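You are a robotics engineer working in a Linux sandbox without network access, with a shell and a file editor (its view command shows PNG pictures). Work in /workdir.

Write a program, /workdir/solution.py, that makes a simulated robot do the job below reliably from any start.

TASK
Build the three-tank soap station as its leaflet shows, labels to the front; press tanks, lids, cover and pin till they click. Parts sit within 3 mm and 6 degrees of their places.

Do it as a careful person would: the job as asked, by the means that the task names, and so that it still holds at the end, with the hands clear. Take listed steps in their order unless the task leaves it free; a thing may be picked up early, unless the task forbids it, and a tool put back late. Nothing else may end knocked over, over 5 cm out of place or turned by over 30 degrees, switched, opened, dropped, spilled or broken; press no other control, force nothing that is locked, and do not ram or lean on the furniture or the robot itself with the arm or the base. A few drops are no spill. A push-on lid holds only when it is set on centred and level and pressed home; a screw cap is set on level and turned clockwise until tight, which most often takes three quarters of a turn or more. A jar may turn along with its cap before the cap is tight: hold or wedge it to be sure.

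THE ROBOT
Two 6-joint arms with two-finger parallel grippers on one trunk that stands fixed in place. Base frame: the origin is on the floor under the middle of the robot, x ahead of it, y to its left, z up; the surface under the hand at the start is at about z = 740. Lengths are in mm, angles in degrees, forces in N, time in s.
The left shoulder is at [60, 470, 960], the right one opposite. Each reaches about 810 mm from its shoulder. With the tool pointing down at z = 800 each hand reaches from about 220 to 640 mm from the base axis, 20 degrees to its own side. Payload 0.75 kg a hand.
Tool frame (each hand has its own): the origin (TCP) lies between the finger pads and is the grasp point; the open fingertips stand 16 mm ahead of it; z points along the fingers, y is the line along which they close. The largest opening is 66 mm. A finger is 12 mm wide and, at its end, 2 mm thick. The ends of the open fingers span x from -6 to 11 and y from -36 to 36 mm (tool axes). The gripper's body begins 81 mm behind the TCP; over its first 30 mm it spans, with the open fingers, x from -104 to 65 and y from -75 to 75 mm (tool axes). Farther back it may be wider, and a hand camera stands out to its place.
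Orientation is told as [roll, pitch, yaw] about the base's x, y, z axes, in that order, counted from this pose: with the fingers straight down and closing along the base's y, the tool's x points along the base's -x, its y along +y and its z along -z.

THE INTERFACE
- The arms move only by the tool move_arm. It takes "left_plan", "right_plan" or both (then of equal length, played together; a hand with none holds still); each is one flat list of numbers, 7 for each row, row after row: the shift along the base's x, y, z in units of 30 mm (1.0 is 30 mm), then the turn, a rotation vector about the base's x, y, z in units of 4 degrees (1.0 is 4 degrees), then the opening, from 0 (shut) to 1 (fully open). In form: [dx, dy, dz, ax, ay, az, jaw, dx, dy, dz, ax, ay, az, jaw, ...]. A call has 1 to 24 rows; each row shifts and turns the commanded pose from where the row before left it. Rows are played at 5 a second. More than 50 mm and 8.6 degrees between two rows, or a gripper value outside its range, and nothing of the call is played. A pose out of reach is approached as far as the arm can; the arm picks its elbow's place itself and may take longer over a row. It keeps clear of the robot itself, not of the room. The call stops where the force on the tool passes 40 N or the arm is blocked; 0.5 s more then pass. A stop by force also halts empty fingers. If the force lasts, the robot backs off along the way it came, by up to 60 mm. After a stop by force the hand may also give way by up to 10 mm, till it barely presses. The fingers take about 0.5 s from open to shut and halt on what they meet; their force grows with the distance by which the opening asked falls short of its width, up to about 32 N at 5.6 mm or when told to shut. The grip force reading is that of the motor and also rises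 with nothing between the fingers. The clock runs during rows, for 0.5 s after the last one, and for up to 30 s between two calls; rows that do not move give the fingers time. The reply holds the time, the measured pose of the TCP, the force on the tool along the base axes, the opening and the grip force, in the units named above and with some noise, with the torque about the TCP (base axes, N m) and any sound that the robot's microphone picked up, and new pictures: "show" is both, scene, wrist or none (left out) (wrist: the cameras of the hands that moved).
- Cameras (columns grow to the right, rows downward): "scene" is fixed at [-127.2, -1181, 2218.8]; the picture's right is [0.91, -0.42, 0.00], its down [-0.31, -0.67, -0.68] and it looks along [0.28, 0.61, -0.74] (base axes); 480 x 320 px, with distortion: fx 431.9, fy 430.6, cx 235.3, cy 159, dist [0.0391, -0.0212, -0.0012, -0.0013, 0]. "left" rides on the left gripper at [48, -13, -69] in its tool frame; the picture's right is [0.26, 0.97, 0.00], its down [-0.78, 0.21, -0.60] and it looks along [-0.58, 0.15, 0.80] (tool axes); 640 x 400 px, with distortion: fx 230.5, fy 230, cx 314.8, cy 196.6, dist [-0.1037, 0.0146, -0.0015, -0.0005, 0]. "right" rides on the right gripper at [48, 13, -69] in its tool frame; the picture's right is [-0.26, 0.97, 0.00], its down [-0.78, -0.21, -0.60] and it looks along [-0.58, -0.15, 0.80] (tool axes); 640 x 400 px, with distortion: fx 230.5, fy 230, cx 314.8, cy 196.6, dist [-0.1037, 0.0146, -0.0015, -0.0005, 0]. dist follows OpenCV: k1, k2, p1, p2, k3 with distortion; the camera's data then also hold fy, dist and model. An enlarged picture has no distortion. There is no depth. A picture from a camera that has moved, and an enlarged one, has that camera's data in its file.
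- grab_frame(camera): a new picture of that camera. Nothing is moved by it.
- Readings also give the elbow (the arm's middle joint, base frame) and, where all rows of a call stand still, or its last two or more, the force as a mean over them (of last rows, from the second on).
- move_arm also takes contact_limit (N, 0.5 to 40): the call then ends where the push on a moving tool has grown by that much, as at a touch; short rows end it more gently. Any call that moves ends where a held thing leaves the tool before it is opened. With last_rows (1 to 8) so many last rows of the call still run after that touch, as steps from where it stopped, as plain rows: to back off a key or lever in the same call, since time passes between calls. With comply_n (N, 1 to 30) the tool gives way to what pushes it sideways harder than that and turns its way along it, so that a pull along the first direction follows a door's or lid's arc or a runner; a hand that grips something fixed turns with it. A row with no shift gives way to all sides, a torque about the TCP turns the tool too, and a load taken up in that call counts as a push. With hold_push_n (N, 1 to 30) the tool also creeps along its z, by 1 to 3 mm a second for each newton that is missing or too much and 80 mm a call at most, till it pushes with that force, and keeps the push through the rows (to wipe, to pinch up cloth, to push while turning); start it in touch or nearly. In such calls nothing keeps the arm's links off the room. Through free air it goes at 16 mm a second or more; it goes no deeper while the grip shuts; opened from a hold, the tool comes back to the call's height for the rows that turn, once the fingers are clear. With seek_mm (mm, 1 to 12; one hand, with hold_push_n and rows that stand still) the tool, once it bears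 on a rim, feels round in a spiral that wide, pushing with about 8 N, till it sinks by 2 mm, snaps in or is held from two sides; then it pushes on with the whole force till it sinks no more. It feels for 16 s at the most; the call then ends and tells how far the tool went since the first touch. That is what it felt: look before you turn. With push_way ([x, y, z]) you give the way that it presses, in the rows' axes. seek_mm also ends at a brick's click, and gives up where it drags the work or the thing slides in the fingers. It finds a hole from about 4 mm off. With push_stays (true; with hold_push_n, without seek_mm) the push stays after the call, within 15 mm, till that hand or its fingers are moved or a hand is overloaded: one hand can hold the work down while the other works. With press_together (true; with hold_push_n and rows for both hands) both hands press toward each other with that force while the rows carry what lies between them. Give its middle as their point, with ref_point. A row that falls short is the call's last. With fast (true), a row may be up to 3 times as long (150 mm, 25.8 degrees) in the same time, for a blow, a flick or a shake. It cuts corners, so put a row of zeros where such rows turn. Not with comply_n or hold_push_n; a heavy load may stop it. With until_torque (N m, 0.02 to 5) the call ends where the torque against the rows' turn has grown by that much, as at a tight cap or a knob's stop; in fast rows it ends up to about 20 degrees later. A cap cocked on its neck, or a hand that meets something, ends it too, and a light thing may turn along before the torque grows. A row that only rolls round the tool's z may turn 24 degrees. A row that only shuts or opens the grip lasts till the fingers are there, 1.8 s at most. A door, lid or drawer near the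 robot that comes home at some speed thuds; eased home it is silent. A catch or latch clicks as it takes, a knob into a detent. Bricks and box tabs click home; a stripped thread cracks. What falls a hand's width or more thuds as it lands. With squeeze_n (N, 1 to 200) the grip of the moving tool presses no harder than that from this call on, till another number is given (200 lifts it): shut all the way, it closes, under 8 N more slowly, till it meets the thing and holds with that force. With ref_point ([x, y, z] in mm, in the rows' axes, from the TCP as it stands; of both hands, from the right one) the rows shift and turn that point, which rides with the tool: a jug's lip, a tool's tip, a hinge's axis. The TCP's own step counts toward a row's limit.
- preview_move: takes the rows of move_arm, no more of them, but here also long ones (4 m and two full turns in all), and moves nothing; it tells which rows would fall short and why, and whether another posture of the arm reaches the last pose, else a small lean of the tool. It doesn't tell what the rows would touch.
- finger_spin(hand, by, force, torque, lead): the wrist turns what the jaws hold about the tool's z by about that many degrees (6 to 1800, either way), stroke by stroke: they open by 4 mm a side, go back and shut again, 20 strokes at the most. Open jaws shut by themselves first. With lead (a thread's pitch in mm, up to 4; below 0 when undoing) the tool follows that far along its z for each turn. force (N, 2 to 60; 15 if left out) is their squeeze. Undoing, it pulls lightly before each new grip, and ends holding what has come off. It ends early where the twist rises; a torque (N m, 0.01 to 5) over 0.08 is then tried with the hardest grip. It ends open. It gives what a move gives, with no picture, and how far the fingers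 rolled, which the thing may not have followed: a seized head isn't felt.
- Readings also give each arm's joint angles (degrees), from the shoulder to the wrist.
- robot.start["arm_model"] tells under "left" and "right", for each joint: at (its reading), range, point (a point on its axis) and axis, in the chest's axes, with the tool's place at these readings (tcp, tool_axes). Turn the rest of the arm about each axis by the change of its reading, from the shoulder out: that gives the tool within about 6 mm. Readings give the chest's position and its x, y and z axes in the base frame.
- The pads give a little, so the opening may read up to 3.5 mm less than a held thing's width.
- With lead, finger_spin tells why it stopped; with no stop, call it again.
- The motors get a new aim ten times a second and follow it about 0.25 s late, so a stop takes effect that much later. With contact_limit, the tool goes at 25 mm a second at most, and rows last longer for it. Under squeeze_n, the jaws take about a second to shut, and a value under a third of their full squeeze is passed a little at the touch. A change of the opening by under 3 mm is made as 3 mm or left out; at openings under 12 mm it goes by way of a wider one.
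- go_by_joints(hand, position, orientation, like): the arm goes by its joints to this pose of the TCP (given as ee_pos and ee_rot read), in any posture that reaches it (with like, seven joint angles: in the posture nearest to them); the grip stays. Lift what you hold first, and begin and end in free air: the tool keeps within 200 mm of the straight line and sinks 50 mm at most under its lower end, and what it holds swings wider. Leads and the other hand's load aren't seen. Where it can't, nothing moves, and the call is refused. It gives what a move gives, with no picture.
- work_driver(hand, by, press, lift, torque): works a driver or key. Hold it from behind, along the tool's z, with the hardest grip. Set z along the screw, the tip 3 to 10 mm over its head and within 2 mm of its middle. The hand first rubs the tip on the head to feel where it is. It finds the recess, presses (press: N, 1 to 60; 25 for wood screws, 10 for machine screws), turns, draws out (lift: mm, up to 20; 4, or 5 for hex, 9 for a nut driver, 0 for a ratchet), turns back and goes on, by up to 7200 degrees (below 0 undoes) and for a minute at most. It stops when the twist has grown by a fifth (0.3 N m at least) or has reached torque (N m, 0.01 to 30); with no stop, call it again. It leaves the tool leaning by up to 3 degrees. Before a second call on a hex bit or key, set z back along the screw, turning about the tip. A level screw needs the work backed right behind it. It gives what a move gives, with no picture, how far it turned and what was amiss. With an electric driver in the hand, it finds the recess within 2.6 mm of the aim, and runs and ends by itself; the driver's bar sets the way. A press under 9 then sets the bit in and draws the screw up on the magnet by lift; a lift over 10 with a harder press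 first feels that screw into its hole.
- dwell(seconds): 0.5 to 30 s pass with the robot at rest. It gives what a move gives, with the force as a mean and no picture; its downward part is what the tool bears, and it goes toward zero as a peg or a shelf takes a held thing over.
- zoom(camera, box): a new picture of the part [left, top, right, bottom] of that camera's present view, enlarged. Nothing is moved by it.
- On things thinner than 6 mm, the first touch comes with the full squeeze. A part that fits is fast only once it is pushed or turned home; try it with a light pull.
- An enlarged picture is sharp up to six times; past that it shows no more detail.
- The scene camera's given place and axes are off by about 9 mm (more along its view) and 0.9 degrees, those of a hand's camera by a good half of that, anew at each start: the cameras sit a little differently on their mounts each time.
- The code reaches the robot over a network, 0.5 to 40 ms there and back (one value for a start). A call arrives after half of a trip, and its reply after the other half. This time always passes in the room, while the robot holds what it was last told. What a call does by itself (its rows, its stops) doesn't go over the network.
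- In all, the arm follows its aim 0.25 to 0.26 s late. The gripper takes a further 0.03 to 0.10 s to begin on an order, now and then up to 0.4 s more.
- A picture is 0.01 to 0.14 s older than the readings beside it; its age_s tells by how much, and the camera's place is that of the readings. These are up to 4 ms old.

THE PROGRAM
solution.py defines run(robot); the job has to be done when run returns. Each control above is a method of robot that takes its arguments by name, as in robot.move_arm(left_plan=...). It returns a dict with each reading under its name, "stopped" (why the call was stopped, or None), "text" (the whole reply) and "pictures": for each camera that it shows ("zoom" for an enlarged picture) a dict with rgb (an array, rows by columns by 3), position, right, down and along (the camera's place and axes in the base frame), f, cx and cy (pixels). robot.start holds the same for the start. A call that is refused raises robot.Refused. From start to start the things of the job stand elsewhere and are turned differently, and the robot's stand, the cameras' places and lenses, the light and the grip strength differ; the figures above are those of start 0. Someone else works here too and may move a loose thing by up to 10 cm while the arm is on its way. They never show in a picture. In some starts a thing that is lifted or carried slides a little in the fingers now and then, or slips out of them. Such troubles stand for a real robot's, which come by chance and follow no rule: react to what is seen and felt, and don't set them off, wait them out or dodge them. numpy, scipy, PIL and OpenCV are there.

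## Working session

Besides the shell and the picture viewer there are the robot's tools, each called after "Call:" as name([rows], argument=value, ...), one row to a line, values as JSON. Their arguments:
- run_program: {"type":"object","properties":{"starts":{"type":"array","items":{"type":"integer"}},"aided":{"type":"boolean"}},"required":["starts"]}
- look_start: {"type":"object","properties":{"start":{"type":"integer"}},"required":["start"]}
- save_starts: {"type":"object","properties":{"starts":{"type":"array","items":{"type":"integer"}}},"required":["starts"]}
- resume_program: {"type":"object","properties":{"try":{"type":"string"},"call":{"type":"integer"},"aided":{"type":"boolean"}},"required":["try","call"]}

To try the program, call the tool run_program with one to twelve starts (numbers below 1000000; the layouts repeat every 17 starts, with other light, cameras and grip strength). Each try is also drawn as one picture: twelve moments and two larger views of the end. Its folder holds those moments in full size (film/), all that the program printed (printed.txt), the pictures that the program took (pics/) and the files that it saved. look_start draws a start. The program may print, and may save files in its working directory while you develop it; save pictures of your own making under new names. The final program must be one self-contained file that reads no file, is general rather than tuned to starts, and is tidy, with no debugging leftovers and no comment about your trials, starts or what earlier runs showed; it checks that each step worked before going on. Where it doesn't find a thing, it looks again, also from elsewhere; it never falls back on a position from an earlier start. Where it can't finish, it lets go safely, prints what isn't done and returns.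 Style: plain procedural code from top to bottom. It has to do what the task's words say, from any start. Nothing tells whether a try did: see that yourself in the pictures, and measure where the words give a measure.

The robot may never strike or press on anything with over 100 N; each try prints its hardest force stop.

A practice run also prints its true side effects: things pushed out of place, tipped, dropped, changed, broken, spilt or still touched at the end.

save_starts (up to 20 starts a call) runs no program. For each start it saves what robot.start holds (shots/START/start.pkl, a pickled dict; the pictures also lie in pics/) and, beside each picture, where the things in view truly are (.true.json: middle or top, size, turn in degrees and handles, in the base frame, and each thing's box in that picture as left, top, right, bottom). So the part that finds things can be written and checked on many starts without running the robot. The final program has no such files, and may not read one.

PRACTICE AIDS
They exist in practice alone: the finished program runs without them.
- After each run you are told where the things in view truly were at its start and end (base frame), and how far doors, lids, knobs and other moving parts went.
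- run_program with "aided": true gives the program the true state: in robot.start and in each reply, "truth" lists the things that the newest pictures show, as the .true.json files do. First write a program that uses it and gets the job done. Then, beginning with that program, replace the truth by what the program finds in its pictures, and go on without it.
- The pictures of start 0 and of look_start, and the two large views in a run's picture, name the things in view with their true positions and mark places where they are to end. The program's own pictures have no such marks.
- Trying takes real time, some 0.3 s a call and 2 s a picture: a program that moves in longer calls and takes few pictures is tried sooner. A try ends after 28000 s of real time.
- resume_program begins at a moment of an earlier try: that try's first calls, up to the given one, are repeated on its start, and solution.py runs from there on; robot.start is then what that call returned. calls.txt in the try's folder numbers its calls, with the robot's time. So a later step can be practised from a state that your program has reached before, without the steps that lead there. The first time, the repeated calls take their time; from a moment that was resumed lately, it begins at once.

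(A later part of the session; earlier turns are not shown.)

```bash
cd /workdir && cat src/60_find.py
```

```text
# ----------------------------------------------------------------------------
# Finding the board, the stand and the parts
# ----------------------------------------------------------------------------

KIT = make_shape(stand_parts() + board_parts(), 5)
LABEL = np.array([(-23.5, y, z) for y in range(-17, 18, 2) for z in range(44, 61, 2)])
GROUND = np.stack(np.meshgrid(np.arange(-230, 215, 4.0), np.arange(-560, 561, 4.0), [-3.0, 6, 20, 42], indexing="ij"), -1)


def wake(robot):
    """Sets up the state, learns how the cameras sit and parks both arms."""
    middle = pose((500, 0, BOARD_Z))
    cell = Record(robot=robot, arms=[make_arm(robot.start, hand) for hand in ("left", "right")], parts=make_parts(),
                  marks={name: Record(shape=shape, outline=shape, T=middle) for name, shape in (("stand", STAND), ("board", BOARD))},
                  cov=covariance(*ARM_DOUBT, *ARM_DOUBT, *[0] * 6), heard="")
    for arm in cell.arms:
        sight_fingers(cell, [arm_view(arm, robot.start["pictures"][arm.hand])])
        arm.aim = forward(arm.parked)[0]
        angles = Rotation.from_matrix(arm.aim[:3, :3] @ np.diag([-1.0, 1, -1])).as_euler("xyz", degrees=True)
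        take_readings(cell, robot.go_by_joints(hand=arm.hand, position=(arm.aim[:3, 3] + arm.shoulder).tolist(),
                                               orientation=angles.tolist(),
                                               like=np.insert(arm.parked * MIRROR[arm.hand], 2, 0).tolist()))
    return cell


def search_kit(cell, view):
    """The best fit of board and stand anywhere on the table."""
    fits = []
    for x, y in itertools.product((420, 500, 580), (-200, -120, -40, 40, 120)):
        T = pose((x, y, BOARD_Z))
        H = sensitivity(view, T)
        fits.append(locate(KIT, T, H @ cell.cov @ H.T + covariance(30, 30, 0.5, 0.1, 0.1, 3), [view], samples=4000))
    return max(fits, key=lambda fit: (fit.score - 0.3) * fit.count)


def find_kit(cell):
    """Looks down on the table from on high till board and stand are seen."""
    for y, arm in itertools.product((-40, 60, -140), cell.arms[::-1]):
        if not look_from(cell, arm, np.array([470, y, 800.0]), (-0.5, 0.35 * arm.side, 1), 420, cell.marks.values(), 0):
            continue
        view = photograph(cell, arm)
        fit = search_kit(cell, view)
        note("kit", fit.score, fit.count, fit.T[:3, 3])
        if fit.score > 0.42 and fit.count > 200:
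            for mark in cell.marks.values():
                mark.T = pose((*fit.T[:2, 3], BOARD_Z), turn(EZ, rotvec(fit.T[:3, :3])[2]))
            cell.cov[36:, 36:] = np.tile(covariance(30, 30, 5), (2, 2)) + covariance(*(1.5, 1.5, 0.5) * 2)
            H = sensitivity(view, cell.marks["board"].T)
            H[:, MARK_SLOTS["board"]] = ON_PLANE
            learn(cell, H, H @ cell.cov @ H.T + UNMODELLED, cell.marks["board"].T, fit)
            return
    raise Trouble("the stand is nowhere to be seen")


def find_stand(cell):
    """Looks down on the stand from on high, in case it has been moved."""
    stand, board = cell.marks["stand"], cell.marks["board"]
    for arm, toward in itertools.product(sorted(cell.arms, key=lambda arm: arm.held is not None), (-0.7, -0.2)):
        if not look_from(cell, arm, apply(stand.T, (0, 0, 80)), (toward, 0.4 * arm.side, 1), 340, [stand, *cell.parts], 0):
            continue
        views = [photograph(cell, arm)]
        sight_mark(cell, "board", views, blockers_for(cell, arm, board))
        loose = blockers_for(cell, arm, stand, *[part for part in cell.parts if part.fitted])
        fits = [locate(stand.outline, stand.T, covariance(8, 8, 1, 0.3, 0.3, 3), views, others=loose)]
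        if fits[0].score < 0.42:
            fits += [locate(stand.outline, shifted(stand.T, (x, y, 0)), covariance(22, 22, 1, 0.3, 0.3, 10), views,
                            others=loose, samples=4000) for x in range(-90, 91, 45) for y in range(-90, 91, 45)]
        fit = max(fits, key=lambda fit: fit.worth)
        note("find stand", round(fits[0].score, 2), round(fit.score, 2), fit.count, step_between(stand.T, fit.T))
        if fit.score > 0.36 and fit.count > 150:
            move_mark(cell, "stand", stepped(stand.T, ON_PLANE @ ON_PLANE.T @ step_between(stand.T, fit.T)))
            doubt_mark(cell, "stand", 2.0, 0.7)
            sight_mark(cell, "stand", views, blockers_for(cell, arm, stand))
            return
    raise Trouble("the stand is not seen")


def silhouette(view, things, grow=0):
    """The pixels that things cover."""
    mask = np.zeros(view.size[::-1], np.uint8)
    for shape, T in things:
        for piece in shape.solids:
            pixels, depth = project(view, apply(T, piece.points))
            if np.sum(depth > 3) > 2:
                corners = np.clip(pixels[depth > 3], -9000, 9000).round().astype(np.int32)
                cv2.fillConvexPoly(mask, cv2.convexHull(corners), 1)
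    return cv2.dilate(mask, np.ones((2 * grow + 1,) * 2, np.uint8)) > 0


def board_mask(cell, view):
    """The pixels whose lines of sight end on the board."""
    lines = rays(view, np.stack(np.meshgrid(*map(np.arange, view.size)), -1))
    reach = (BOARD_Z - view.T[2, 3]) / np.minimum(lines[..., 2:], -1e-3)
    ends = apply(inv(cell.marks["board"].T), view.T[:3, 3] + reach * lines)[..., :2]
    return np.all((ends > BOARD.low[:2] + 2) & (ends < BOARD.high[:2] - 2), -1)


def finger_mask(view):
    return silhouette(view, [(finger, view.T @ T) for finger, T in view.fingers], 4)


def balance_colours(cell, views):
    """Learns a camera's colour cast from the brown of the board."""
    browns = [chroma(view.rgb)[board_mask(cell, view) & ~finger_mask(view) & (view.rgb[..., 1] > 50)] for view in views]
    views[0].arm.cast[:] = np.median(np.vstack(browns), axis=0) - (0.13, -0.135)
    for view in views:
        view.cache.clear()


def mark_odd(cell, view):
    """Adds to a view's colours where something grey, black or white stands out from board or table."""
    if "odd" in view.cache:
        return
    light = cv2.GaussianBlur(np.log(view.rgb[..., 1] + np.float32(10)), (0, 0), 1.0)
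    table = cv2.morphologyEx(light, cv2.MORPH_CLOSE, np.ones((35, 35), np.uint8))
    busy = cv2.morphologyEx(light, cv2.MORPH_GRADIENT, np.ones((7, 7), np.uint8))
    on_board = board_mask(cell, view) | silhouette(view, [(HOLDERS, cell.marks["board"].T)])
    apart = cv2.erode(np.clip(2.5 * np.maximum(table - light, busy) - 0.5, 0, 1), np.ones((3, 3), np.uint8))
    view.cache["odd"] = colour_map(view, "grey") * np.where(on_board, 1, apart)


def likely_places(cell, views, colour, count):
    """Where on the table the views agree on a colour that no known thing accounts for, with the patches' sizes."""
    points = apply(cell.marks["board"].T, GROUND.reshape(-1, 3))
    known = things_in_sight(cell, cell.marks["board"]) + [(HOLDERS, cell.marks["board"].T)] * (colour == "amber")
    total, seen = np.zeros((2, len(points)))
    for view in views:
        pixels, depth = project(view, points)
        inside = np.flatnonzero(in_picture(view, pixels, depth))
        x, y = np.round(pixels[inside]).astype(int).T
        clear = ~(finger_mask(view) | silhouette(view, known, 1))[y, x]
        total[inside] += clear * colour_map(view, colour)[y, x]
        seen[inside] += np.where(clear, 1, 0.1)
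    share = (total / (seen + 0.7)).reshape(GROUND.shape[:3])
    flat, places = cv2.GaussianBlur(share.max(2), (0, 0), 1.5), []
    while len(places) < count and flat.max() > 0.33:
        peak = np.unravel_index(flat.argmax(), flat.shape)
        patches = cv2.connectedComponents((flat > 0.62 * flat[peak]).astype(np.uint8))[1]
        patch = patches == patches[peak]
        middle = GROUND[patch][:, 1].mean(0)
        if colour == "odd" and patch.sum() < 400:
            patch &= np.linalg.norm(GROUND[:, :, 1] - GROUND[peak][1], axis=-1) < 22
            middle = GROUND[patch][:, 1].mean(0)
        places.append((apply(cell.marks["board"].T, middle), 16 * patch.sum()))
        flat[cv2.dilate(patch.astype(np.uint8), np.ones((7, 7), np.uint8)) > 0] = 0
    return places


def ways_to_lie(cell, kind, place):
    """The part's resting poses round a place, turned every way."""
    local = apply(inv(cell.marks["board"].T), place)[:2]
    inside = min(np.min(local - BOARD.low[:2]), np.min(BOARD.high[:2] - local))
    heights = [BOARD_Z + 1] * int(inside > -12) + [TABLE_Z] * int(inside < 8)
    poses = []
    for rest, height in itertools.product(kind.rests, heights):
        span = 360 / len(kind.turns) if abs(rest[2, 2]) > 0.99 else 360
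        poses += list(pose((*place[:2], height), turn(EZ, np.arange(0, span, 18))) @ rest)
    return poses


def scaled(view, place, pixels_per_mm):
    """The view halved till it has about that scale at a place."""
    scale = view.K[0, 0] / np.linalg.norm(place - view.T[:3, 3])
    return halved(view, int(max(np.log2(scale / pixels_per_mm) + 0.5, 0)))


def same_pose(kind, A, B, shift=6.0, angle=20.0):
    middles = apply(A, kind.shape.centre), apply(B, kind.shape.centre)
    return np.linalg.norm(middles[0] - middles[1]) < shift and gap(A @ kind.turns, B)[1].min() < angle


def rough_poses(kind, colour, guesses, views, others, reach, count):
    """The few of the guesses, shifted a little, whose outlines best match the views."""
    shifts = np.arange(-reach, reach + 1, reach / 5)
    steps = np.array([(x, y, 0, 0, 0, yaw) for x in shifts for y in shifts for yaw in (-6, 0, 6)])
    rated = []
    for T in guesses:
        middle = pose(apply(T, kind.shape.centre), T[:3, :3])
        scores = 0
        for view in views:
            edges = visible_edges(kind.sketch, T, view, others)
            edges.points = edges.points - kind.shape.centre
            scores = scores + (score_steps(edges, middle, steps, 2, colour, 50) - 0.15) * np.sqrt(edges.outer.sum())
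        rated.append((scores.max(), stepped(middle, steps[scores.argmax()]) @ pose(-kind.shape.centre)))
    poses = []
    for _, T in sorted(rated, key=lambda entry: -entry[0]):
        if len(poses) < count and not any(same_pose(kind, T, other) for other in poses):
            poses.append(T)
    return poses


def about_middle(kind, T, *sigmas):
    """The covariance of a pose whose middle shifts and turns by that much."""
    lever = np.eye(6)
    lever[:3, 3:] = np.cross(np.eye(3), T[:3, 3] - apply(T, kind.shape.centre)).T * DEG
    return lever @ covariance(*sigmas) @ lever.T


def label_worth(part, T, view, others):
    """Above zero where the view shows a label where this pose of a tank has it, below where it shows none."""
    points = apply(T, LABEL)
    pixels, depth = project(view, points)
    shown = in_picture(view, pixels, depth) & ~behind(view, points, others)
    if part.kind is not TANK or not shown.any() or unit(view.T[:3, 3] - points[0]) @ -T[:3, 0] < 0.2:
        return 0.0
    x, y = np.round(pixels[shown]).astype(int).T
    return 150 * np.sum(0.6 - colour_map(view, part.colour)[y, x]) / len(points)


def weigh_poses(cell, part, place, views, reach, count):
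    """Fits of the ways in which a part may lie at a place, the best first. Each view may be a little off."""
    kind, others, fits = part.kind, things_in_sight(cell, part), []
    coarse = [scaled(view, place, 1.0) for view in views]
    for view in coarse:
        mark_odd(cell, view)
    guesses = ways_to_lie(cell, kind, place) + ([] if part.T is None else [part.T])
    for T in rough_poses(kind, part.colour or "odd", guesses, coarse[-3:], others, reach, count):
        prior = np.linalg.inv(about_middle(kind, T, 5, 5, 2.5, 8, 8, 8))
        T = fit_pose(kind.sketch, T, coarse, prior, part.colour, others, (6, 5, 4)).T
        prior, singles = np.linalg.inv(about_middle(kind, T, 1, 1, 1, 1.5, 1.5, 1.5)), []
        for view, rough in zip(views, coarse):
            single = fit_pose(kind.sketch, T, [rough], prior, part.colour, others, (4,))
            if view is not rough:
                single = fit_pose(kind.shape, single.T, [scaled(view, place, 2.8)], prior, part.colour, others, (6, 4), T)
            single.worth += label_worth(part, single.T, rough, others)
            singles.append(single)
        counts = np.array([single.count + 1 for single in singles])
        middle = stepped(T, counts @ step_between(T, np.array([single.T for single in singles])) / counts.sum())
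        fits.append(Record(T=middle, worth=sum(single.worth for single in singles), count=counts.sum(),
                           score=counts @ [single.score for single in singles] / counts.sum()))
    return sorted(fits, key=lambda fit: -fit.worth)


def guess_part(cell, part, place, views):
    """How well, and in what pose, a part would account for a patch in the clearest of the wide views."""
    others = things_in_sight(cell, part)
    probes = place + np.array(list(itertools.product((-15, 15), (-15, 15), (5, 25))))

    def clearness(view):
        shown = in_picture(view, *project(view, probes)) & ~behind(view, probes, others)
        return shown.sum() / (150 + np.linalg.norm(place - view.T[:3, 3]))

    return weigh_poses(cell, part, place, sorted(views, key=clearness)[-4:], 10 + part.shape.radius / 6, 5)[0]


def find_parts(cell, views):
    """Gives the parts that have no pose the patches that suit them best."""
    for view in views:
        mark_odd(cell, view)
    for family in (("green",), ("blue",), ("amber", "orange"), ("red",), (None,)):
        fits = {}
        while missing := {p.kind.name: p for p in cell.parts if p.T is None and p.colour in family}:
            offers = []
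            places = likely_places(cell, views, family[0] or "odd", 3 if family[0] else 7)
            for (place, area), (name, part) in itertools.product(places, missing.items()):
                if part.kind.area[0] < area < part.kind.area[1]:
                    key = next((k for k in fits if k[0] == name and np.linalg.norm(k[1:] - place) < 7), (name, *place))
                    if key not in fits:
                        fits[key] = guess_part(cell, part, place, views)
                        note(part.name, place, area, round(fits[key].score, 2), round(fits[key].worth), fits[key].count, round(tilt_of(fits[key].T)))
                    offers.append((fits[key].worth / np.sqrt(fits[key].count), part, key))
            worth, part, key = max(offers, key=lambda offer: offer[0], default=(0, None, None))
            if worth < 0.3:
                break
            part.T, part.sure, fits[key].worth = fits[key].T, False, 0


def look_over(cell, arm, y, toward, twist):
    """A wide view of a stretch of the board, from which the arm's errors are learnt too."""
    if not look_from(cell, arm, apply(cell.marks["board"].T, (-30, y, 20)), toward, 340, [cell.marks["stand"]], twist):
        return []
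    views = [photograph(cell, arm)]
    sight_marks(cell, arm, views)
    return views


def survey(cell):
    views = []
    for arm in cell.arms[::-1]:
        own = []
        for y, toward, twist in ((90, (-0.5, 0.5, 1), 0), (200, (-0.7, 0, 1), -70), (300, (0, 0, 1), 70),
                                 (330, (-0.6, 0.6, 1), 0), (260, (0.1, 0.7, 1), -110), (150, (-1, 0.5, 0.8), 110)):
            own += look_over(cell, arm, y * arm.side, np.multiply(toward, (1, arm.side, 1)), twist * arm.side)
            if len(own) in (1, 4) and arm.held is None:
                sight_fingers(cell, close_up(cell, arm, apply(tool_pose(arm), [(0, -45, 16), (0, 45, 16), (0, 0, -15)])))
        refresh(own)
        balance_colours(cell, own)
        views += own
    refresh(views)
    return views


def find_missing(cell):
    """Looks again for what has no pose: first round where it last was, then everywhere."""
    missing = [part for part in cell.parts if part.T is None]
    if missing and all(part.last is not None for part in missing):
        views = []
        for place in (apply(part.last, part.shape.centre) for part in missing):
            arm = nearer_arm(cell, place)
            y = apply(inv(cell.marks["board"].T), place)[1]
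            for toward, twist in (((-0.8, 0.1, 1), -60), ((-0.3, 0.8, 1), 0), ((0, 0, 1), 70)):
                views += look_over(cell, arm, y, np.multiply(toward, (1, arm.side, 1)), twist * arm.side)
        refresh(views)
        find_parts(cell, views)
    for _ in range(2):
        if any(part.T is None for part in cell.parts):
            views = survey(cell)
            for view in views:
                drop_the_vanished(cell, view)
            find_parts(cell, views)


def lose(part):
    part.last, part.T = part.last if part.T is None else part.T, None
    part.sure = part.fitted = part.clicked = part.done = False


def drop_the_vanished(cell, view):
    """Forgets the poses of loose parts that a view plainly shows not to be there."""
    for part in cell.parts:
        if part.T is not None and not part.fitted and part is not view.arm.held:
            middle = apply(part.T, part.shape.centre)
            points = middle + 0.6 * (apply(part.T, part.kind.points) - middle)
            pixels, depth = project(view, points)
            shown = in_picture(view, pixels, depth, 10) & ~behind(view, points, blockers_for(cell, view.arm, part))
            if shown.mean() > 0.6 and depth.mean() < 420:
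                x, y = np.round(pixels[shown]).astype(int).T
                if colour_map(view, part.colour or "grey")[y, x].mean() < 0.12:
                    note("vanished", part.name)
                    lose(part)


def nearer_arm(cell, place):
    return min(cell.arms, key=lambda arm: np.linalg.norm(place - arm.shoulder))


def grounded(cell, part, T):
    """The pose set down on the board or the table, where it is within a trifle of that."""
    lowest = apply(T, part.shape.corners)[:, 2].min()
    level = BOARD_Z if lowest > (BOARD_Z + TABLE_Z) / 2 else TABLE_Z
    return shifted(T, EZ * (level - lowest) * (-5 < lowest - level < 2.5))


def inspect(cell, part):
    """Looks closely at a part from several sides, till it is plain how it lies."""
    place = apply(part.T, part.shape.centre)
    arm, views, fits = nearer_arm(cell, place), [], []
    level = part.T[:3, np.argsort(np.abs(part.T[2, :3]))[:2]].T * [1, 1, 0]
    sides = unit(np.vstack([level, -level])) @ turn(EZ, 20)
    for side in [*sides[np.argsort(-sides @ (arm.shoulder - place))], 0 * EZ]:
        if not look_from(cell, arm, place, side + EZ, 165 + 0.6 * part.shape.radius, [part]):
            continue
        views += close_up(cell, arm, place + (part.shape.radius + 12) * sphere_directions(30))
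        if len(views) < 2:
            continue
        refresh(views)
        fits = weigh_poses(cell, part, place, views, 10, 8)
        rival = max([fit.worth for fit in fits if not same_pose(part.kind, fit.T, fits[0].T)], default=0)
        note("inspect", part.name, len(views), round(fits[0].score, 2), round(fits[0].worth), round(rival), round(tilt_of(fits[0].T)))
        if fits[0].worth - max(rival, 0) > 30 or (len(views) > 2 and fits[0].worth < 0):
            break
    if not fits or fits[0].worth < 20:
        lose(part)
        raise Trouble(f"the {part.name} is not where it seemed to be")
    part.T, part.sure = grounded(cell, part, fits[0].T), True
```

```bash
cd /workdir && cat src/70_plan.py
```

```text
# ----------------------------------------------------------------------------
# Choosing hand and grip. Where no one grip suits both the part as it lies and
# its seat, the part is put down on a free spot of the board and taken anew
# ----------------------------------------------------------------------------

BACK_OFF = pose((0, 0, -38))
RELAY_COST = 150.0
FAIR_CROWDING = 8.0


def jaw_for(width, play=10):
    return min(max(width + play, 13.0), FULL_WIDTH)


def seat_of(cell, part):
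    return cell.marks["stand"].T @ part.seat


def way_to_seat(kind):
    """Shifts from the seat, in the stand's axes, that a part passes on its way in."""
    if kind is PAN:
        return np.array([(-85, 0, 28), (-45, 0, 22), (-28, 0, 3), (0, 0, 1.0)])
    return np.array([(-35 if kind is PIN else -58, 0, kind.depth + 16), (0, 0, kind.depth + 8), (0, 0, 0.0)])


def way_to_rest(kind):
    return np.array([(0, 0, {PUMP.name: 42, PAN.name: 40}.get(kind.name, 28)), (0, 0, 0.0)])


def way_from(cell, part):
    """Shifts that a part passes as it is taken up, the last first: a pan in the stand is drawn out."""
    if part.kind is PAN and gap(part.T, seat_of(cell, part))[0] < 45:
        return (way_to_seat(PAN) - EZ) @ part.T[:3, :3].T
    return way_to_rest(part.kind)


def passes(tools, way):
    """The tool's poses on the way of a part, and backed off from its end."""
    return np.stack([shifted(tools, shift) for shift in way] + [tools @ BACK_OFF])


def posture_cost(arm, tools, way):
    """How awkward the postures are for these tool poses; infinite where they are out of reach."""
    cost = np.full(tools.shape[:-2], np.inf)
    wrist = tools[..., :3, 3] - HAND * tools[..., :3, 2]
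    near = (np.linalg.norm(wrist - arm.shoulder, axis=-1) < 612) & (wrist[..., 2] > TABLE_Z + 45)
    joints = joints_for(arm, passes(tools[near], way))
    room, swing = joint_room(joints).min(0), np.ptp(joints, axis=0).max(-1)
    bend = np.maximum(32 - joints[..., 4].min(0), 0) + 2 * np.maximum(45 - joints[..., 2].min(0), 0)
    cost[near] = np.where((room > 1.5) & (swing < 45), 60 / (np.maximum(room, 0) + 1) + 0.5 * bend + 0.2 * swing, np.inf)
    return cost


def crowding(cell, arm, part, tool, width, way):
    """The cost of the hand's nearness to other things on that way (infinite at a touch), and the jaw to use."""
    poses = passes(tool, way)
    poses = np.concatenate([poses, stepped(poses[:-1], step_between(poses[:-1], poses[1:]) / 2)])
    joints, obstacles = joints_for(arm, poses), obstacles_of(cell, part)
    for play, extra in ((10, 0), (5, 60)):
        free = arm_clearance(arm, joints, obstacles, jaw_for(width, play)).min()
        if not -2 < free < 0.8:
            break
    return extra + 50 / (free + 0.5) if free >= 0.8 else np.inf, jaw_for(width, play)


def room_map(cell, part):
    """For the board in cells of 3 mm, how far the nearest other thing is."""
    free, back = np.ones((320, 140), np.uint8), inv(cell.marks["board"].T)
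    for shape, T in [(HOLDERS, cell.marks["board"].T)] + things_in_sight(cell, part, cell.marks["board"]):
        for piece in shape.solids:
            cells = apply(back @ T, piece.points)[:, :2] / 3 + [75, 160]
            cv2.fillConvexPoly(free, cv2.convexHull(np.round(cells).astype(np.int32)), 0)
    return 3 * cv2.distanceTransform(free, cv2.DIST_L2, 5)


def relay_poses(cell, part, each=7, taboo=()):
    """Roomy places on the board to put a part down, in each of its steady poses and turned every way."""
    room, board, poses = room_map(cell, part), cell.marks["board"].T, []
    grid = np.array([(x, y, 0) for x in range(-168, 120, 9) for y in range(-390, 391, 9)], float)
    for middle, radius in taboo:
        grid = grid[np.linalg.norm((apply(board, grid) - middle)[:, :2], axis=1) > radius]
    remote = 0.08 * np.abs(apply(board, grid)[:, 1]) + 0.15 * np.maximum(grid[:, 0] + 60, 0)
    for rest in part.kind.steady:
        for T in pose(R=turn(EZ, np.arange(0, 360, 20))) @ rest:
            points = apply(T, part.kind.points)[:, :2]
            cells = np.unique(np.round(points / 9) * 3, axis=0) + grid[:, None, :2] / 3 + [75, 160]
            free = room[np.clip(cells[..., 1], 0, 319).astype(int), np.clip(cells[..., 0], 0, 139).astype(int)].min(1)
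            borne = np.all((grid[:, :2] + 0.6 * points.min(0) - 12 > BOARD.low[:2])
                           & (grid[:, :2] + 0.6 * points.max(0) + 12 < BOARD.high[:2]), 1)
            worth = np.where(borne & (free > 8), np.minimum(free, 45) - remote, -np.inf)
            for _ in range(each):
                if np.isfinite(worth.max(initial=-np.inf)):
                    spot = grid[worth.argmax()]
                    poses.append(board @ shifted(T, spot))
                    worth[np.linalg.norm(grid - spot, axis=1) < 45] = -np.inf
    return np.array(poses).reshape(-1, 4, 4)


def cheapest_chain(costs):
    """Stops and holds from the first stop to the second, by what each hold costs at each stop."""
    reach, came, best, chain = np.full(len(costs), np.inf), [], np.inf, None
    reach[0] = 0
    for moves in range(1, 5):
        taken = reach[:, None] + costs
        total = taken.min(0) + costs
        came.append((taken.argmin(0), total.argmin(1)))
        reach = total.min(1) + RELAY_COST
        if reach[1] < best:
            best, chain, stop = reach[1], [], 1
            for source, hold in came[::-1]:
                chain.insert(0, (source[hold[stop]], stop, hold[stop]))
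                stop = chain[0][0]
        reach[:2] = np.inf
    return chain


def cheapest_way_out(costs):
    """One hold from the first stop to any stop past the second."""
    total = costs[0] + costs[2:]
    if np.isfinite(total).any():
        stop, hold = np.unravel_index(total.argmin(), total.shape)
        return [(0, stop + 2, hold)]
    return None


def hold_costs(cell, part, tools, ways):
    """What it costs to hold the part at each stop, turned each way, by each hand and grip."""
    grips = part.kind.grips
    costs = np.stack([np.concatenate([posture_cost(arm, tools[stops], way) for stops, way in
                                      zip((slice(0, 1), slice(1, 2), slice(2, None)), ways)]) for arm in cell.arms], 2)
    for g, width in enumerate(grips.width):
        points, slack = hand_points(0, jaw_for(width))
        free = (tools[2:, :, g, 2, :3] @ points.T - slack).min(-1) + tools[2:, :, g, 2, 3] - BOARD_Z
        costs[2:, :, :, g] += np.where(free > 0.8, 20 / (np.abs(free) + 0.5), np.inf)[..., None]
    for hand, grip, stop, penalty in part.shunned:
        costs[stop, :, hand] += penalty * np.exp(-(gap(grips.T, grip)[1] / 25) ** 2)
    return costs + grips.cost + FAIR_CROWDING


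def search_moves(cell, part, relays, choose):
    """The best moves over these relay poses, each with its hand, grip and end. Crowding is checked as needed."""
    kind, grips = part.kind, part.kind.grips
    stops = np.array([part.T, seat_of(cell, part), *relays])
    ways = [way_from(cell, part), way_to_seat(kind) @ stops[1, :3, :3].T] + [way_to_rest(kind)] * len(relays)
    tools = (stops[:, None] @ kind.turns)[:, :, None] @ grips.T
    costs, checked = hold_costs(cell, part, tools, ways), set()
    least = costs.min(1)
    while len(checked) < 3000 and (chain := choose(least.reshape(len(stops), -1))):
        moves, holds = [], []
        for start, end, hold in chain:
            hand, g = divmod(hold, len(grips.T))
            first, last = (costs[stop, :, hand, g].argmin() for stop in (start, end))
            holds += [(start, first, hand, g), (end, last, hand, g)]
            moves.append(Record(arm=cell.arms[hand], grip=grips.T[g], width=grips.width[g], final=end == 1,
                                twist=kind.turns[first], end=stops[end] @ kind.turns[last]))
        for stop, twist, hand, g in sorted(set(holds) - checked):
            checked.add((stop, twist, hand, g))
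            cost, _ = crowding(cell, cell.arms[hand], part, tools[stop, twist, g], grips.width[g], ways[stop])
            costs[stop, twist, hand, g] += cost - FAIR_CROWDING
            least[stop, hand, g] = costs[stop, :, hand, g].min()
            if cost > FAIR_CROWDING + 1 + len(checked) / 15:
                break
        else:
            return moves
    return None


def plan_moves(cell, part):
    return (search_moves(cell, part, [], cheapest_chain)
            or search_moves(cell, part, relay_poses(cell, part), cheapest_chain))


def plan_clearing(cell, part):
    """A loose part that keeps this one from being taken or seated, and a move that puts it out of the way."""
    front = shifted(seat_of(cell, part), way_to_seat(part.kind)[0])
    ends = apply(np.array([part.T, front]), part.shape.centre)
    loose = [other for other in cell.parts if other is not part and other.T is not None and not other.fitted]
    loose.sort(key=lambda other: np.linalg.norm(apply(other.T, other.shape.centre) - ends[:, None], axis=-1).min())
    rest = list(cell.parts)
    for other in loose[:7]:
        rest = [one for one in rest if one is not other]
        if moves := plan_moves(Record(**{**vars(cell), "parts": rest}), part):
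            stops = [*ends, *(apply(move.end, part.shape.centre) for move in moves)]
            taboo = [(stop, part.shape.radius + other.shape.radius + 25) for stop in stops]
            if moves := search_moves(cell, other, relay_poses(cell, other, 7, taboo), cheapest_way_out):
                return other, moves[0]
            rest.append(other)
    return None


def easiest_grip(cell, part, T):
    """The least cost at which a hand could take the part, if it lay so."""
    grips, way, best = part.kind.grips, way_to_rest(part.kind), np.inf
    for arm in cell.arms:
        costs = posture_cost(arm, T @ grips.T, way) + grips.cost + 30 * (1 + (T @ grips.T)[:, 2, 2])
        for g in np.argsort(costs)[:40]:
            if costs[g] < best:
                best = min(best, costs[g] + crowding(cell, arm, part, T @ grips.T[g], grips.width[g], way)[0])
    return best


def plan_slide(cell, part):
    """A free shift along the ground after which the part is easier to take, if there is one."""
    best, slide = 0.7 * easiest_grip(cell, part, part.T), None
    points, obstacles = apply(shifted(part.T, 2 * EZ), part.kind.points), obstacles_of(cell, part)
    for length, angle in itertools.product((11, 22, 45), range(0, 360, 30)):
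        shift = turn(EZ, angle) @ EX * length
        free = clearance(points + np.linspace(0 * shift, shift, 6)[:, None], 0.0, obstacles)
        x, y, _ = apply(inv(cell.marks["board"].T) @ shifted(part.T, shift), part.shape.centre)
        if x > TABLE_FRONT + 13 and abs(y) < 540 and free.min() > min(free[0], 1) - 0.5:
            if (cost := easiest_grip(cell, part, shifted(part.T, shift))) < best:
                best, slide = cost, shift
    return slide
```

```bash
cd /workdir && cat src/80_work.py; cat dev/t_work.py dev/dbg.py dev/build.py dev/t_x.py
```

```text
# ----------------------------------------------------------------------------
# Taking, putting down and fitting parts
# ----------------------------------------------------------------------------

def around(part, T, margin):
    return apply(T, part.shape.centre + (part.shape.corners - part.shape.centre) * (1 + margin / part.shape.radius))


def held_pose(arm):
    return tool_pose(arm) @ arm.in_hand


def still_holds(arm):
    return arm.held is not None and arm.width > max(arm.grip_width - 6, 0.4)


def sight_load(cell, arm, views):
    """Measures how the part sits in the hand. Tells whether it was seen there."""
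    part, tool = arm.held, tool_pose(arm, views[0].joints)
    if not still_holds(arm):
        raise Trouble(f"the {part.name} has slipped out of the fingers")
    T, others = tool @ arm.in_hand, things_in_sight(cell)
    spread = np.kron(np.eye(2), tool[:3, :3])
    spread[:3, 3:] = np.cross(tool[:3, :3].T, T[:3, 3] - apply(tool, PAD)).T * DEG
    refresh(views)
    fits = []
    for doubt in ((1.5, 0.6, 1.5, 1.5, 3, 1.5), (6, 1.5, 6, 4, 15, 4)):
        fits.append(locate(part.shape, T, spread @ covariance(*doubt) @ spread.T, views, part.colour, others, 3))
        note("load", part.name, round(fits[-1].score, 2), fits[-1].count, step_between(arm.in_hand, inv(tool) @ fits[-1].T))
        if fits[0].worth > 0.2 * fits[0].count:
            break
    fit = fits[-1] if fits[-1].worth > fits[0].worth + 0.04 * fits[0].count else fits[0]
    if fit.worth > 0.06 * fit.count > 2:
        arm.in_hand = inv(tool) @ fit.T
    return fit.worth > 0.06 * fit.count > 2


def take(cell, part, move):
    """Comes up to a part, looks at it once more, grips it and lifts it."""
    arm, known = move.arm, [other for other in cell.parts if other.T is not None]
    part.T = part.T @ move.twist
    _, opening = crowding(cell, arm, part, part.T @ move.grip, move.width, way_from(cell, part))
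    travel(cell, arm, joints_for(arm, part.T @ move.grip @ BACK_OFF), opening)
    wide = photograph(cell, arm)
    sight_marks(cell, arm, [wide])
    drop_the_vanished(cell, wide)
    if any(other.T is None for other in known):
        raise Trouble("something has been moved")
    fit = locate(part.shape, part.T, about_middle(part.kind, part.T, 2.5, 2.5, 2, 1.5, 1.5, 2.5),
                 close_up(cell, arm, around(part, part.T, 12)) or [wide], part.colour, things_in_sight(cell, part), 3)
    note("take", part.name, round(fit.score, 2), fit.count, step_between(part.T, fit.T))
    part.sure = False
    if fit.worth < 0.05 * fit.count + 1:
        raise Trouble(f"the {part.name} does not lie as it did")
    part.T, tool, way = fit.T, fit.T @ move.grip, way_from(cell, part)
    arm.way_back = [tool @ BACK_OFF]
    move_tool(cell, arm, tool @ pose((0, 0, -16)))
    settle(cell, arm, tool @ pose((0, 0, -16)), 1.5)
    move_tool(cell, arm, tool, 5.0)
    settle(cell, arm, tool, 1.0, 3)
    note("at grip", step_between(tool, tool_pose(arm)))
    set_jaw(cell, arm, 0.0)
    note("width", arm.width, move.width)
    if not max(move.width - 4.5, 0.4) < arm.width < move.width + 2:
        raise Trouble(f"the fingers missed the {part.name}")
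    slip = step_between(inv(move.grip), inv(tool_pose(arm)) @ part.T)
    arm.held, arm.in_hand, arm.grip_width = part, stepped(inv(move.grip), slip * [1, 0, 1, 0, 0, 0]), move.width
    arm.way_back = [shifted(tool, shift) for shift in way[-2::-1]]
    move_tool(cell, arm, shifted(tool_pose(arm), 6 * unit(way[-2])), 3.0)
    draw_back(cell, arm)
    if not sight_load(cell, arm, close_up(cell, arm, around(part, held_pose(arm), 10))):
        raise Trouble(f"the {part.name} is not seen in the hand")


def draw_back(cell, arm):
    """Takes the hand out to free air by the way that was noted as it went in."""
    while arm.way_back:
        move_tool(cell, arm, arm.way_back[0], 6.0)
        del arm.way_back[0]


def release(cell, arm):
    """Opens the fingers a little and draws the hand back."""
    arm.held.T, arm.held = held_pose(arm), None
    arm.way_back = [tool_pose(arm) @ pose((0, 0, -10)), tool_pose(arm) @ BACK_OFF]
    set_jaw(cell, arm, jaw_for(arm.grip_width - 3))
    draw_back(cell, arm)


def put_down(cell, arm, T):
    part, above = arm.held, shifted(T, way_to_rest(arm.held.kind)[0])
    travel(cell, arm, joints_for(arm, above @ inv(arm.in_hand)))
    views = [photograph(cell, arm)]
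    sight_marks(cell, arm, views)
    seen = sight_load(cell, arm, views)
    tool, arm.way_back = T @ inv(arm.in_hand), [above @ inv(arm.in_hand)]
    move_tool(cell, arm, shifted(tool, 6 * EZ))
    settle(cell, arm, shifted(tool, 6 * EZ), 1.5)
    push(cell, arm, shifted(tool, -1.5 * EZ), -EZ, 0.0)
    note("put", step_between(T, held_pose(arm)))
    drive(cell, arm, [arm.joints], np.zeros(6))
    release(cell, arm)
    part.T, part.sure, part.shunned = T, seen, [entry for entry in part.shunned if entry[2] == 1]


def set_aside(cell, arm):
    """Puts the held part on a free spot that the present grip allows, or else back where it was."""
    part, way = arm.held, way_to_rest(arm.held.kind)
    spots = (relay_poses(cell, part, 3)[:, None] @ part.kind.turns).reshape(-1, 4, 4)
    tools = spots @ inv(arm.in_hand)
    costs = posture_cost(arm, tools, way) + 60 * (1 + tools[:, 2, 2])
    free = (spots[i] for i in np.argsort(costs)[:100]
            if costs[i] < np.inf and crowding(cell, arm, part, tools[i], arm.grip_width, way)[0] < 30)
    put_down(cell, arm, next(free, part.T))
    part.sure = False


def outline_station(cell):
    """Adds the parts that are firmly in place to the edges by which the stand is sighted."""
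    firm = [moved_parts(part.kind.solids, part.seat[:3, 3]) for part in cell.parts
            if part.done and part.kind not in (PAN, PLATE)]
    cell.marks["stand"].outline = make_shape(sum(firm, stand_parts()), 3)


def sight_stand(cell, arm, views):
    return sight_mark(cell, "stand", views, blockers_for(cell, arm, cell.marks["stand"]), 0.3)


def aim_at_seat(cell, arm, seat, must_see):
    """The tool's pose that seats the held part, from pictures that show both it and the stand."""
    part, wide = arm.held, photograph(cell, arm)
    near = np.vstack([around(part, held_pose(arm), 15), around(part, cell.marks["stand"].T @ seat, 15)])
    views = [wide] + close_up(cell, arm, near)
    stand = sight_stand(cell, arm, views)
    if not sight_load(cell, arm, views) and must_see:
        raise Trouble(f"the {part.name} is not seen in the hand")
    if stand is None and must_see:
        raise Trouble("the stand is not seen where it was")
    return (cell.marks["stand"].T if stand is None else stand) @ seat @ inv(arm.in_hand)


def push(cell, arm, tool, way, force):
    """Drives the tool toward a pose with that much force on top. Gives how far it stays short."""
    path = line_path(arm, tool, 4.0)
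    drive(cell, arm, np.vstack([path, path[-1:]]), torque_for(arm, way * force))
    miss = step_between(tool_pose(arm), tool)
    note("push", force, miss, cell.reply[arm.hand + "_contact_force"], arm.width)
    return miss[:3] @ way


def feel_in(cell, arm, tool, depth):
    """Lowers the part till it has entered its hole, trying round the aim where it sits on the rim."""
    back, across = cell.marks["stand"].T[:3, :2].T
    for x, y in ((0, 0), (0, 0), (0.9, 0), (-0.9, 0), (0, 1.2), (0, -1.2), (1.8, 0.6), (-1.8, -0.6)):
        aim = shifted(tool, x * back + y * across)
        above = shifted(aim, (depth + 3) * EZ)
        move_tool(cell, arm, above, 4.0)
        settle(cell, arm, above, 0.8, 3)
        note("above", step_between(above, tool_pose(arm)))
        entered = shifted(aim, max(depth - 8, 0) * EZ)
        if any(push(cell, arm, entered, -EZ, force) < 3 + (depth > 8) for force in (1.5, 4.0)):
            return aim
    raise Trouble(f"the {arm.held.name} does not find its hole")


def press_home(cell, arm, tool, full):
    """Presses down harder and harder: in full, or till a snap is heard. Tells whether one was."""
    cell.heard = ""
    try:
        for force in (5, 10, 15, 20, 24, 27, 30):
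            push(cell, arm, shifted(tool, EZ * max(tool_pose(arm)[2, 3] - tool[2, 3] - 2, 0)), -EZ, force)
            if force_on(cell, arm) > 32 or (not full and force > 12 and "snap" in cell.heard):
                break
    except Trouble as trouble:
        print(trouble)
    drive(cell, arm, [arm.joints], torque_for(arm, -3 * EZ))
    return "snap" in cell.heard


def insert(cell, arm, seat):
    """Carries the held part to the stand and works it into its seat (a pose in the stand's frame)."""
    part, kind = arm.held, arm.held.kind
    way = [pose(shift) @ seat for shift in way_to_seat(kind)]
    travel(cell, arm, joints_for(arm, cell.marks["stand"].T @ way[0] @ inv(arm.in_hand)))
    over = aim_at_seat(cell, arm, way[1], True)
    arm.way_back = [over, tool_pose(arm)]
    move_tool(cell, arm, over)
    tool = aim_at_seat(cell, arm, seat, False)
    if kind is PAN:
        back = cell.marks["stand"].T[:3, 0]
        for shift in (-28 * back + 3 * EZ, -12 * back + 1.5 * EZ):
            move_tool(cell, arm, shifted(tool, shift), 5.0)
            settle(cell, arm, shifted(tool, shift), 0.8)
        push(cell, arm, shifted(tool, -0.3 * EZ), back, 0.0)
    else:
        tool = feel_in(cell, arm, tool, kind.depth)
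        push(cell, arm, tool, -EZ, 2.0)
    if kind.press is None:
        drive(cell, arm, [arm.joints], np.zeros(6))
    else:
        part.clicked = any(press_home(cell, arm, tool, False) for _ in range(2))
    part.fitted = True
    doubt_mark(cell, "stand", 1.0, 0.4)
    release(cell, arm)


def touch(cell, part, point):
    """Sets the tips of the shut fingers of the better hand on a point of a part. Gives the arm and its aim."""
    ways = sphere_directions(160)
    R = (frames_along(-ways[ways[:, 2] > 0.55])[:, None] @ turn(EZ, np.arange(0, 360, 30))).reshape(-1, 3, 3)
    tips = np.array([(-2, 0, 16), (8.1, 0, 16)]) @ R.transpose(0, 2, 1)
    lower = 0.5 + np.clip((tips[:, 0, 2] - tips[:, 1, 2]) / 3, -0.5, 0.5)[:, None]
    tools = pose(apply(part.T, point) - (1 - lower) * tips[:, 0] - lower * tips[:, 1], R)
    way, offers = np.array([(0, 0, 25), (0, 0, 4.0)]), []
    for arm in cell.arms:
        swing = np.abs(joints_for(arm, tools) - arm.joints).sum(1)
        costs = posture_cost(arm, tools, way) + 60 * (1 + R[:, 2, 2]) + 0.05 * swing
        for i in np.argsort(costs)[:60]:
            if np.isfinite(costs[i]):
                offers.append((costs[i] + crowding(cell, arm, None, shifted(tools[i], 5 * EZ), 0, way)[0], arm, tools[i]))
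    cost, arm, tool = min(offers, key=lambda offer: offer[0], default=(np.inf, None, None))
    if cost == np.inf:
        raise Trouble(f"no hand can press on the {part.name}")
    on_part = inv(part.T) @ tool
    travel(cell, arm, joints_for(arm, shifted(tool, 28 * EZ)), jaw_for(20))
    sight_marks(cell, arm, [photograph(cell, arm)])
    set_jaw(cell, arm, 0.0)
    tool = part.T @ on_part
    arm.way_back = [shifted(tool, 12 * EZ), shifted(tool, 30 * EZ)]
    move_tool(cell, arm, shifted(tool, 7 * EZ))
    settle(cell, arm, shifted(tool, 7 * EZ), 1.2)
    push(cell, arm, tool, -EZ, 1.0)
    return arm, tool


def press_on(cell, part, point):
    arm, tool = touch(cell, part, point)
    part.clicked |= press_home(cell, arm, shifted(tool, -4 * EZ), part.kind is not PIN)
    doubt_mark(cell, "stand", 0.7, 0.3)
    draw_back(cell, arm)


def slide(cell, part, shift):
    """Slides a loose part along under the fingertips."""
    points = (part.kind.points - part.shape.centre) @ part.T[:3, :3].T
    top = np.argmax(points[:, 2] - 0.5 * np.linalg.norm(points[:, :2], axis=1))
    arm, tool = touch(cell, part, part.kind.points[top])
    arm.way_back = [shifted(T, shift) for T in arm.way_back]
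    drive(cell, arm, line_path(arm, shifted(tool, shift), 2.5), torque_for(arm, -3 * EZ))
    note("slid", step_between(shifted(tool, shift), tool_pose(arm)), cell.reply[arm.hand + "_contact_force"])
    part.T, part.sure = shifted(part.T, shift), False
    draw_back(cell, arm)


def make_room(cell, part):
    """Helps where no grip will do: slides the part to where it can be taken, or puts aside what is in its way."""
    part.sure = False
    if (shift := plan_slide(cell, part)) is not None:
        note("slide", part.name, shift)
        slide(cell, part, shift)
    elif clearing := plan_clearing(cell, part):
        other, move = clearing
        note("clear", other.name, other.sure, move.end[:3, 3])
        if other.sure:
            take(cell, other, move)
            put_down(cell, move.arm, move.end)
        else:
            inspect(cell, other)
            make_room(cell, part)
    else:
        raise Trouble(f"no grip takes the {part.name} to its seat")


def seen_in_stand(cell, part, toward):
    """The pose of a fitted part in the stand's frame, seen from one side; none where it is not seen."""
    stand, target = cell.marks["stand"], apply(seat_of(cell, part), part.shape.centre)
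    for arm in sorted(cell.arms, key=lambda arm: -np.abs(arm.joints - arm.parked).max()):
        side = stand.T[:3, :3] @ np.multiply(toward, (1, arm.side, 1))
        if look_from(cell, arm, target, side, 170 + 0.5 * part.shape.radius, [stand, *cell.parts]):
            break
    else:
        return None
    views = [photograph(cell, arm)] + close_up(cell, arm, around(part, part.T, 35))
    seen = sight_stand(cell, arm, views)
    if seen is None:
        find_stand(cell)
        return None
    T = seen @ inv(stand.T) @ part.T
    fit = locate(part.shape, T, about_middle(part.kind, T, 1.5, 1.5, 2.5, 2, 2, 2), views, part.colour,
                 things_in_sight(cell, part), 3)
    middle = apply(fit.T, part.shape.centre)
    sight, blur = unit(middle - views[0].T[:3, 3]), 70 / part.shape.radius
    T = shifted(fit.T, sight * np.clip(sight @ (apply(seen @ part.seat, part.shape.centre) - middle), -blur, blur))
    note("seat", part.name, round(fit.score, 2), fit.count, round(fit.worth), step_between(nearest_seat(part, inv(seen) @ fit.T), inv(seen) @ fit.T), step_between(fit.T, T)[:3])
    return inv(seen) @ T if fit.worth > 0.06 * fit.count + 2 else None


def nearest_seat(part, T):
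    seats = part.seat @ part.kind.turns
    return seats[gap(seats, T)[1].argmin()]


def seat_miss(cell, part):
    """How far the part's middle is from its place (in the stand's axes) and how far it is turned."""
    miss = np.full(3, np.inf), np.inf
    for toward in ((-1, 0.3, 0.75), (-1, -0.2, 0.45), (-0.7, 0.6, 0.9)):
        if (T := seen_in_stand(cell, part, toward)) is not None:
            seat, part.T = nearest_seat(part, T), cell.marks["stand"].T @ T
            miss = apply(T, part.shape.centre) - apply(seat, part.shape.centre), gap(seat, T)[1]
            if sits_home(*miss):
                part.T = cell.marks["stand"].T @ seat
                break
    return miss


def sits_home(shift, angle):
    return np.linalg.norm(shift) < 2.2 and angle < 4.5


def secure(cell, part):
    """Checks a part in its seat, presses it again if need be, and gives it up for taking anew if that fails."""
    kind = part.kind
    if part.clicked and kind in (LID, COVER):
        press_on(cell, part, kind.press[0])
    for again in range(4):
        shift, angle = seat_miss(cell, part)
        if sits_home(shift, angle) and (part.clicked or not kind.press):
            break
        entered = np.linalg.norm(shift[:2]) < 4 and shift[2] < kind.depth - 1 and angle < 8
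        if again == 3 or not kind.press or not entered:
            break
        press_on(cell, part, kind.press[(again + 1) % len(kind.press)])
    if not sits_home(shift, angle) and not (part.clicked and shift[2] < 3):
        part.fitted = part.sure = part.clicked = part.done = False
        raise Trouble(f"the {part.name} does not sit in its place")
    part.done = True
    outline_station(cell)


def fit_part(cell, part):
    """Takes a part from where it lies to its seat."""
    while not part.fitted:
        if not part.sure:
            inspect(cell, part)
        moves = plan_moves(cell, part)
        if moves is None:
            part.failures += 1
            if part.failures < 2 and sum(other.kind is part.kind and not other.done for other in cell.parts) > 1:
                return
            make_room(cell, part)
            return
        move = moves[0]
        note("plan", part.name, [(m.arm.hand, m.width, round(tilt_of(m.end @ m.grip)), round(tilt_of(m.end))) for m in moves])
        hand, seat = int(move.arm is cell.arms[1]), inv(cell.marks["stand"].T) @ move.end
        part.shunned.append((hand, move.grip, 0, 25))
        take(cell, part, move)
        if not move.final:
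            put_down(cell, move.arm, move.end)
            continue
        part.shunned = [entry for entry in part.shunned if entry[2] == 1] + [(hand, move.grip, 1, 25)]
        try:
            insert(cell, move.arm, seat)
        except Trouble as trouble:
            if not still_holds(move.arm):
                raise
            print(trouble)
            draw_back(cell, move.arm)
            find_stand(cell)
            insert(cell, move.arm, seat)
    secure(cell, part)


def recover(cell):
    """Brings the hands out to free air, empty."""
    for arm in cell.arms:
        if arm.held is not None and not still_holds(arm):
            arm.held.T = held_pose(arm)
            lose(arm.held)
            arm.held = None
        if arm.held is None and arm.way_back and arm.opening == 0 and arm.width > 1:
            set_jaw(cell, arm, jaw_for(arm.width))
        draw_back(cell, arm)
        if arm.held is not None:
            set_aside(cell, arm)


def do_step(cell, parts):
    """Fits the parts of one step of the leaflet, in whatever order works."""
    troubled = False
    while todo := [part for part in parts if not part.done]:
        part = min(todo, key=lambda part: (part.failures, part.T is None))
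        if part.failures > 11:
            raise Trouble(f"the {part.name} could not be fitted")
        try:
            if troubled:
                recover(cell)
            troubled = False
            checkpoint(cell, part.name)
            if part.T is None or any(other.T is None and other.last is not None for other in cell.parts):
                find_missing(cell)
            if part.T is None:
                raise Trouble(f"the {part.name} is not found")
            fit_part(cell, part)
        except Trouble as trouble:
            print(trouble)
            note("TROUBLE", trouble)
            part.failures, troubled = part.failures + 1, True
import traceback
def run(robot):
    robot=Counted(robot)
    try:
        if RESUME: cell=restore(robot,RESUME)
        else:
            cell=wake(robot); find_kit(cell); find_missing(cell)
        for kind in (PAN,PUMP,PLATE,TANK,LID,COVER,PIN)[:LAST]:
            do_step(cell,[p for p in cell.parts if p.kind is kind])
        for arm in cell.arms: travel(cell,arm,arm.parked)
    except Exception as e:
        print('END',e); note(traceback.format_exc())
    checkpoint(cell,'end')
LOG=open('log.txt','w'); CALLS=[0]
def note(*a): print(CALLS[0],*[np.round(x,2) if isinstance(x,(float,list)) and not (isinstance(x,list) and (not x or isinstance(x[0],(str,tuple)))) else x for x in a],file=LOG,flush=True)
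def pack(views): return [Record(jpg=cv2.imencode('.png',v.rgb)[1],K=v.K,hand=v.arm.hand,joints=v.joints,size=v.size,width=v.arm.width) for v in views]
class Counted:
    def __init__(s,r): s.r=r; s.start=r.start; s.Refused=r.Refused
    def __getattr__(s,n):
        def f(**k):
            CALLS[0]+=1; return getattr(s.r,n)(**k)
        return f
def checkpoint(cell,tag):
    st=dict(calls=CALLS[0],arms=[{k:v for k,v in vars(a).items() if k!='held'} for a in cell.arms],marks={k:m.T for k,m in cell.marks.items()},cov=cell.cov,parts=[{k:v for k,v in vars(p).items() if k not in('kind','shape')} for p in cell.parts])
    pickle.dump(st,open('ck_%04d.pkl'%CALLS[0],'wb')); note('CHECKPOINT',tag)
def restore(robot,path):
    st=pickle.load(open(path,'rb')); CALLS[0]=st['calls']
    cell=Record(robot=robot,arms=[Record(**{'held':None,'way_back':[],**a}) for a in st['arms']],marks={k:Record(shape=STAND if k=='stand' else BOARD,outline=STAND if k=='stand' else BOARD,T=T) for k,T in st['marks'].items()},cov=st['cov'],parts=make_parts(),heard='')
    for p,d in zip(cell.parts,st['parts']): vars(p).update(d)
    for p in cell.parts:
        if p.fitted and 'done' not in st['parts'][0]: p.done=True; p.T=cell.marks['stand'].T@nearest_seat(p,inv(cell.marks['stand'].T)@p.T)
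    for p,q in zip(cell.parts,make_parts()): p.seat=q.seat
    outline_station(cell)
    return cell
import glob,sys
src=''.join(open(f).read() for f in sorted(glob.glob('/workdir/src/*.py')))
if len(sys.argv)>1: src+='\n\nimport pickle\nRESUME=None;LAST=99\nnp.set_printoptions(precision=1,suppress=True,linewidth=170)\n'+'\n'.join(f if '=' in f else open(f).read() for f in sys.argv[1:])
open('/workdir/solution.py','w').write(src); compile(src,'s','exec'); print(len(src.splitlines()),'lines')
import traceback
def run(robot):
    robot=Counted(robot)
    try:
        cell=wake(robot); find_kit(cell); find_missing(cell); checkpoint(cell,'found')
        for p in cell.parts:
            note(p.name,None if p.T is None else (apply(p.T,p.shape.centre),round(tilt_of(p.T))))
        for p in cell.parts:
            if p.T is not None and tilt_of(p.T)>45 and p.kind is not PUMP:
                inspect(cell,p); c=easiest_grip(cell,p,p.T); sh=plan_slide(cell,p); note('SLIDE',p.name,c,sh,apply(p.T,p.shape.centre))
                if sh is None and p.kind is PIN: sh=np.array([0,-22.,0])
                if sh is not None:
                    slide(cell,p,sh); a=apply(p.T,p.shape.centre); inspect(cell,p); note('AFTER',apply(p.T,p.shape.centre)-a,tilt_of(p.T),easiest_grip(cell,p,p.T))
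    except Exception as e:
        print('END',e); note(traceback.format_exc())
    checkpoint(cell,'end')
```

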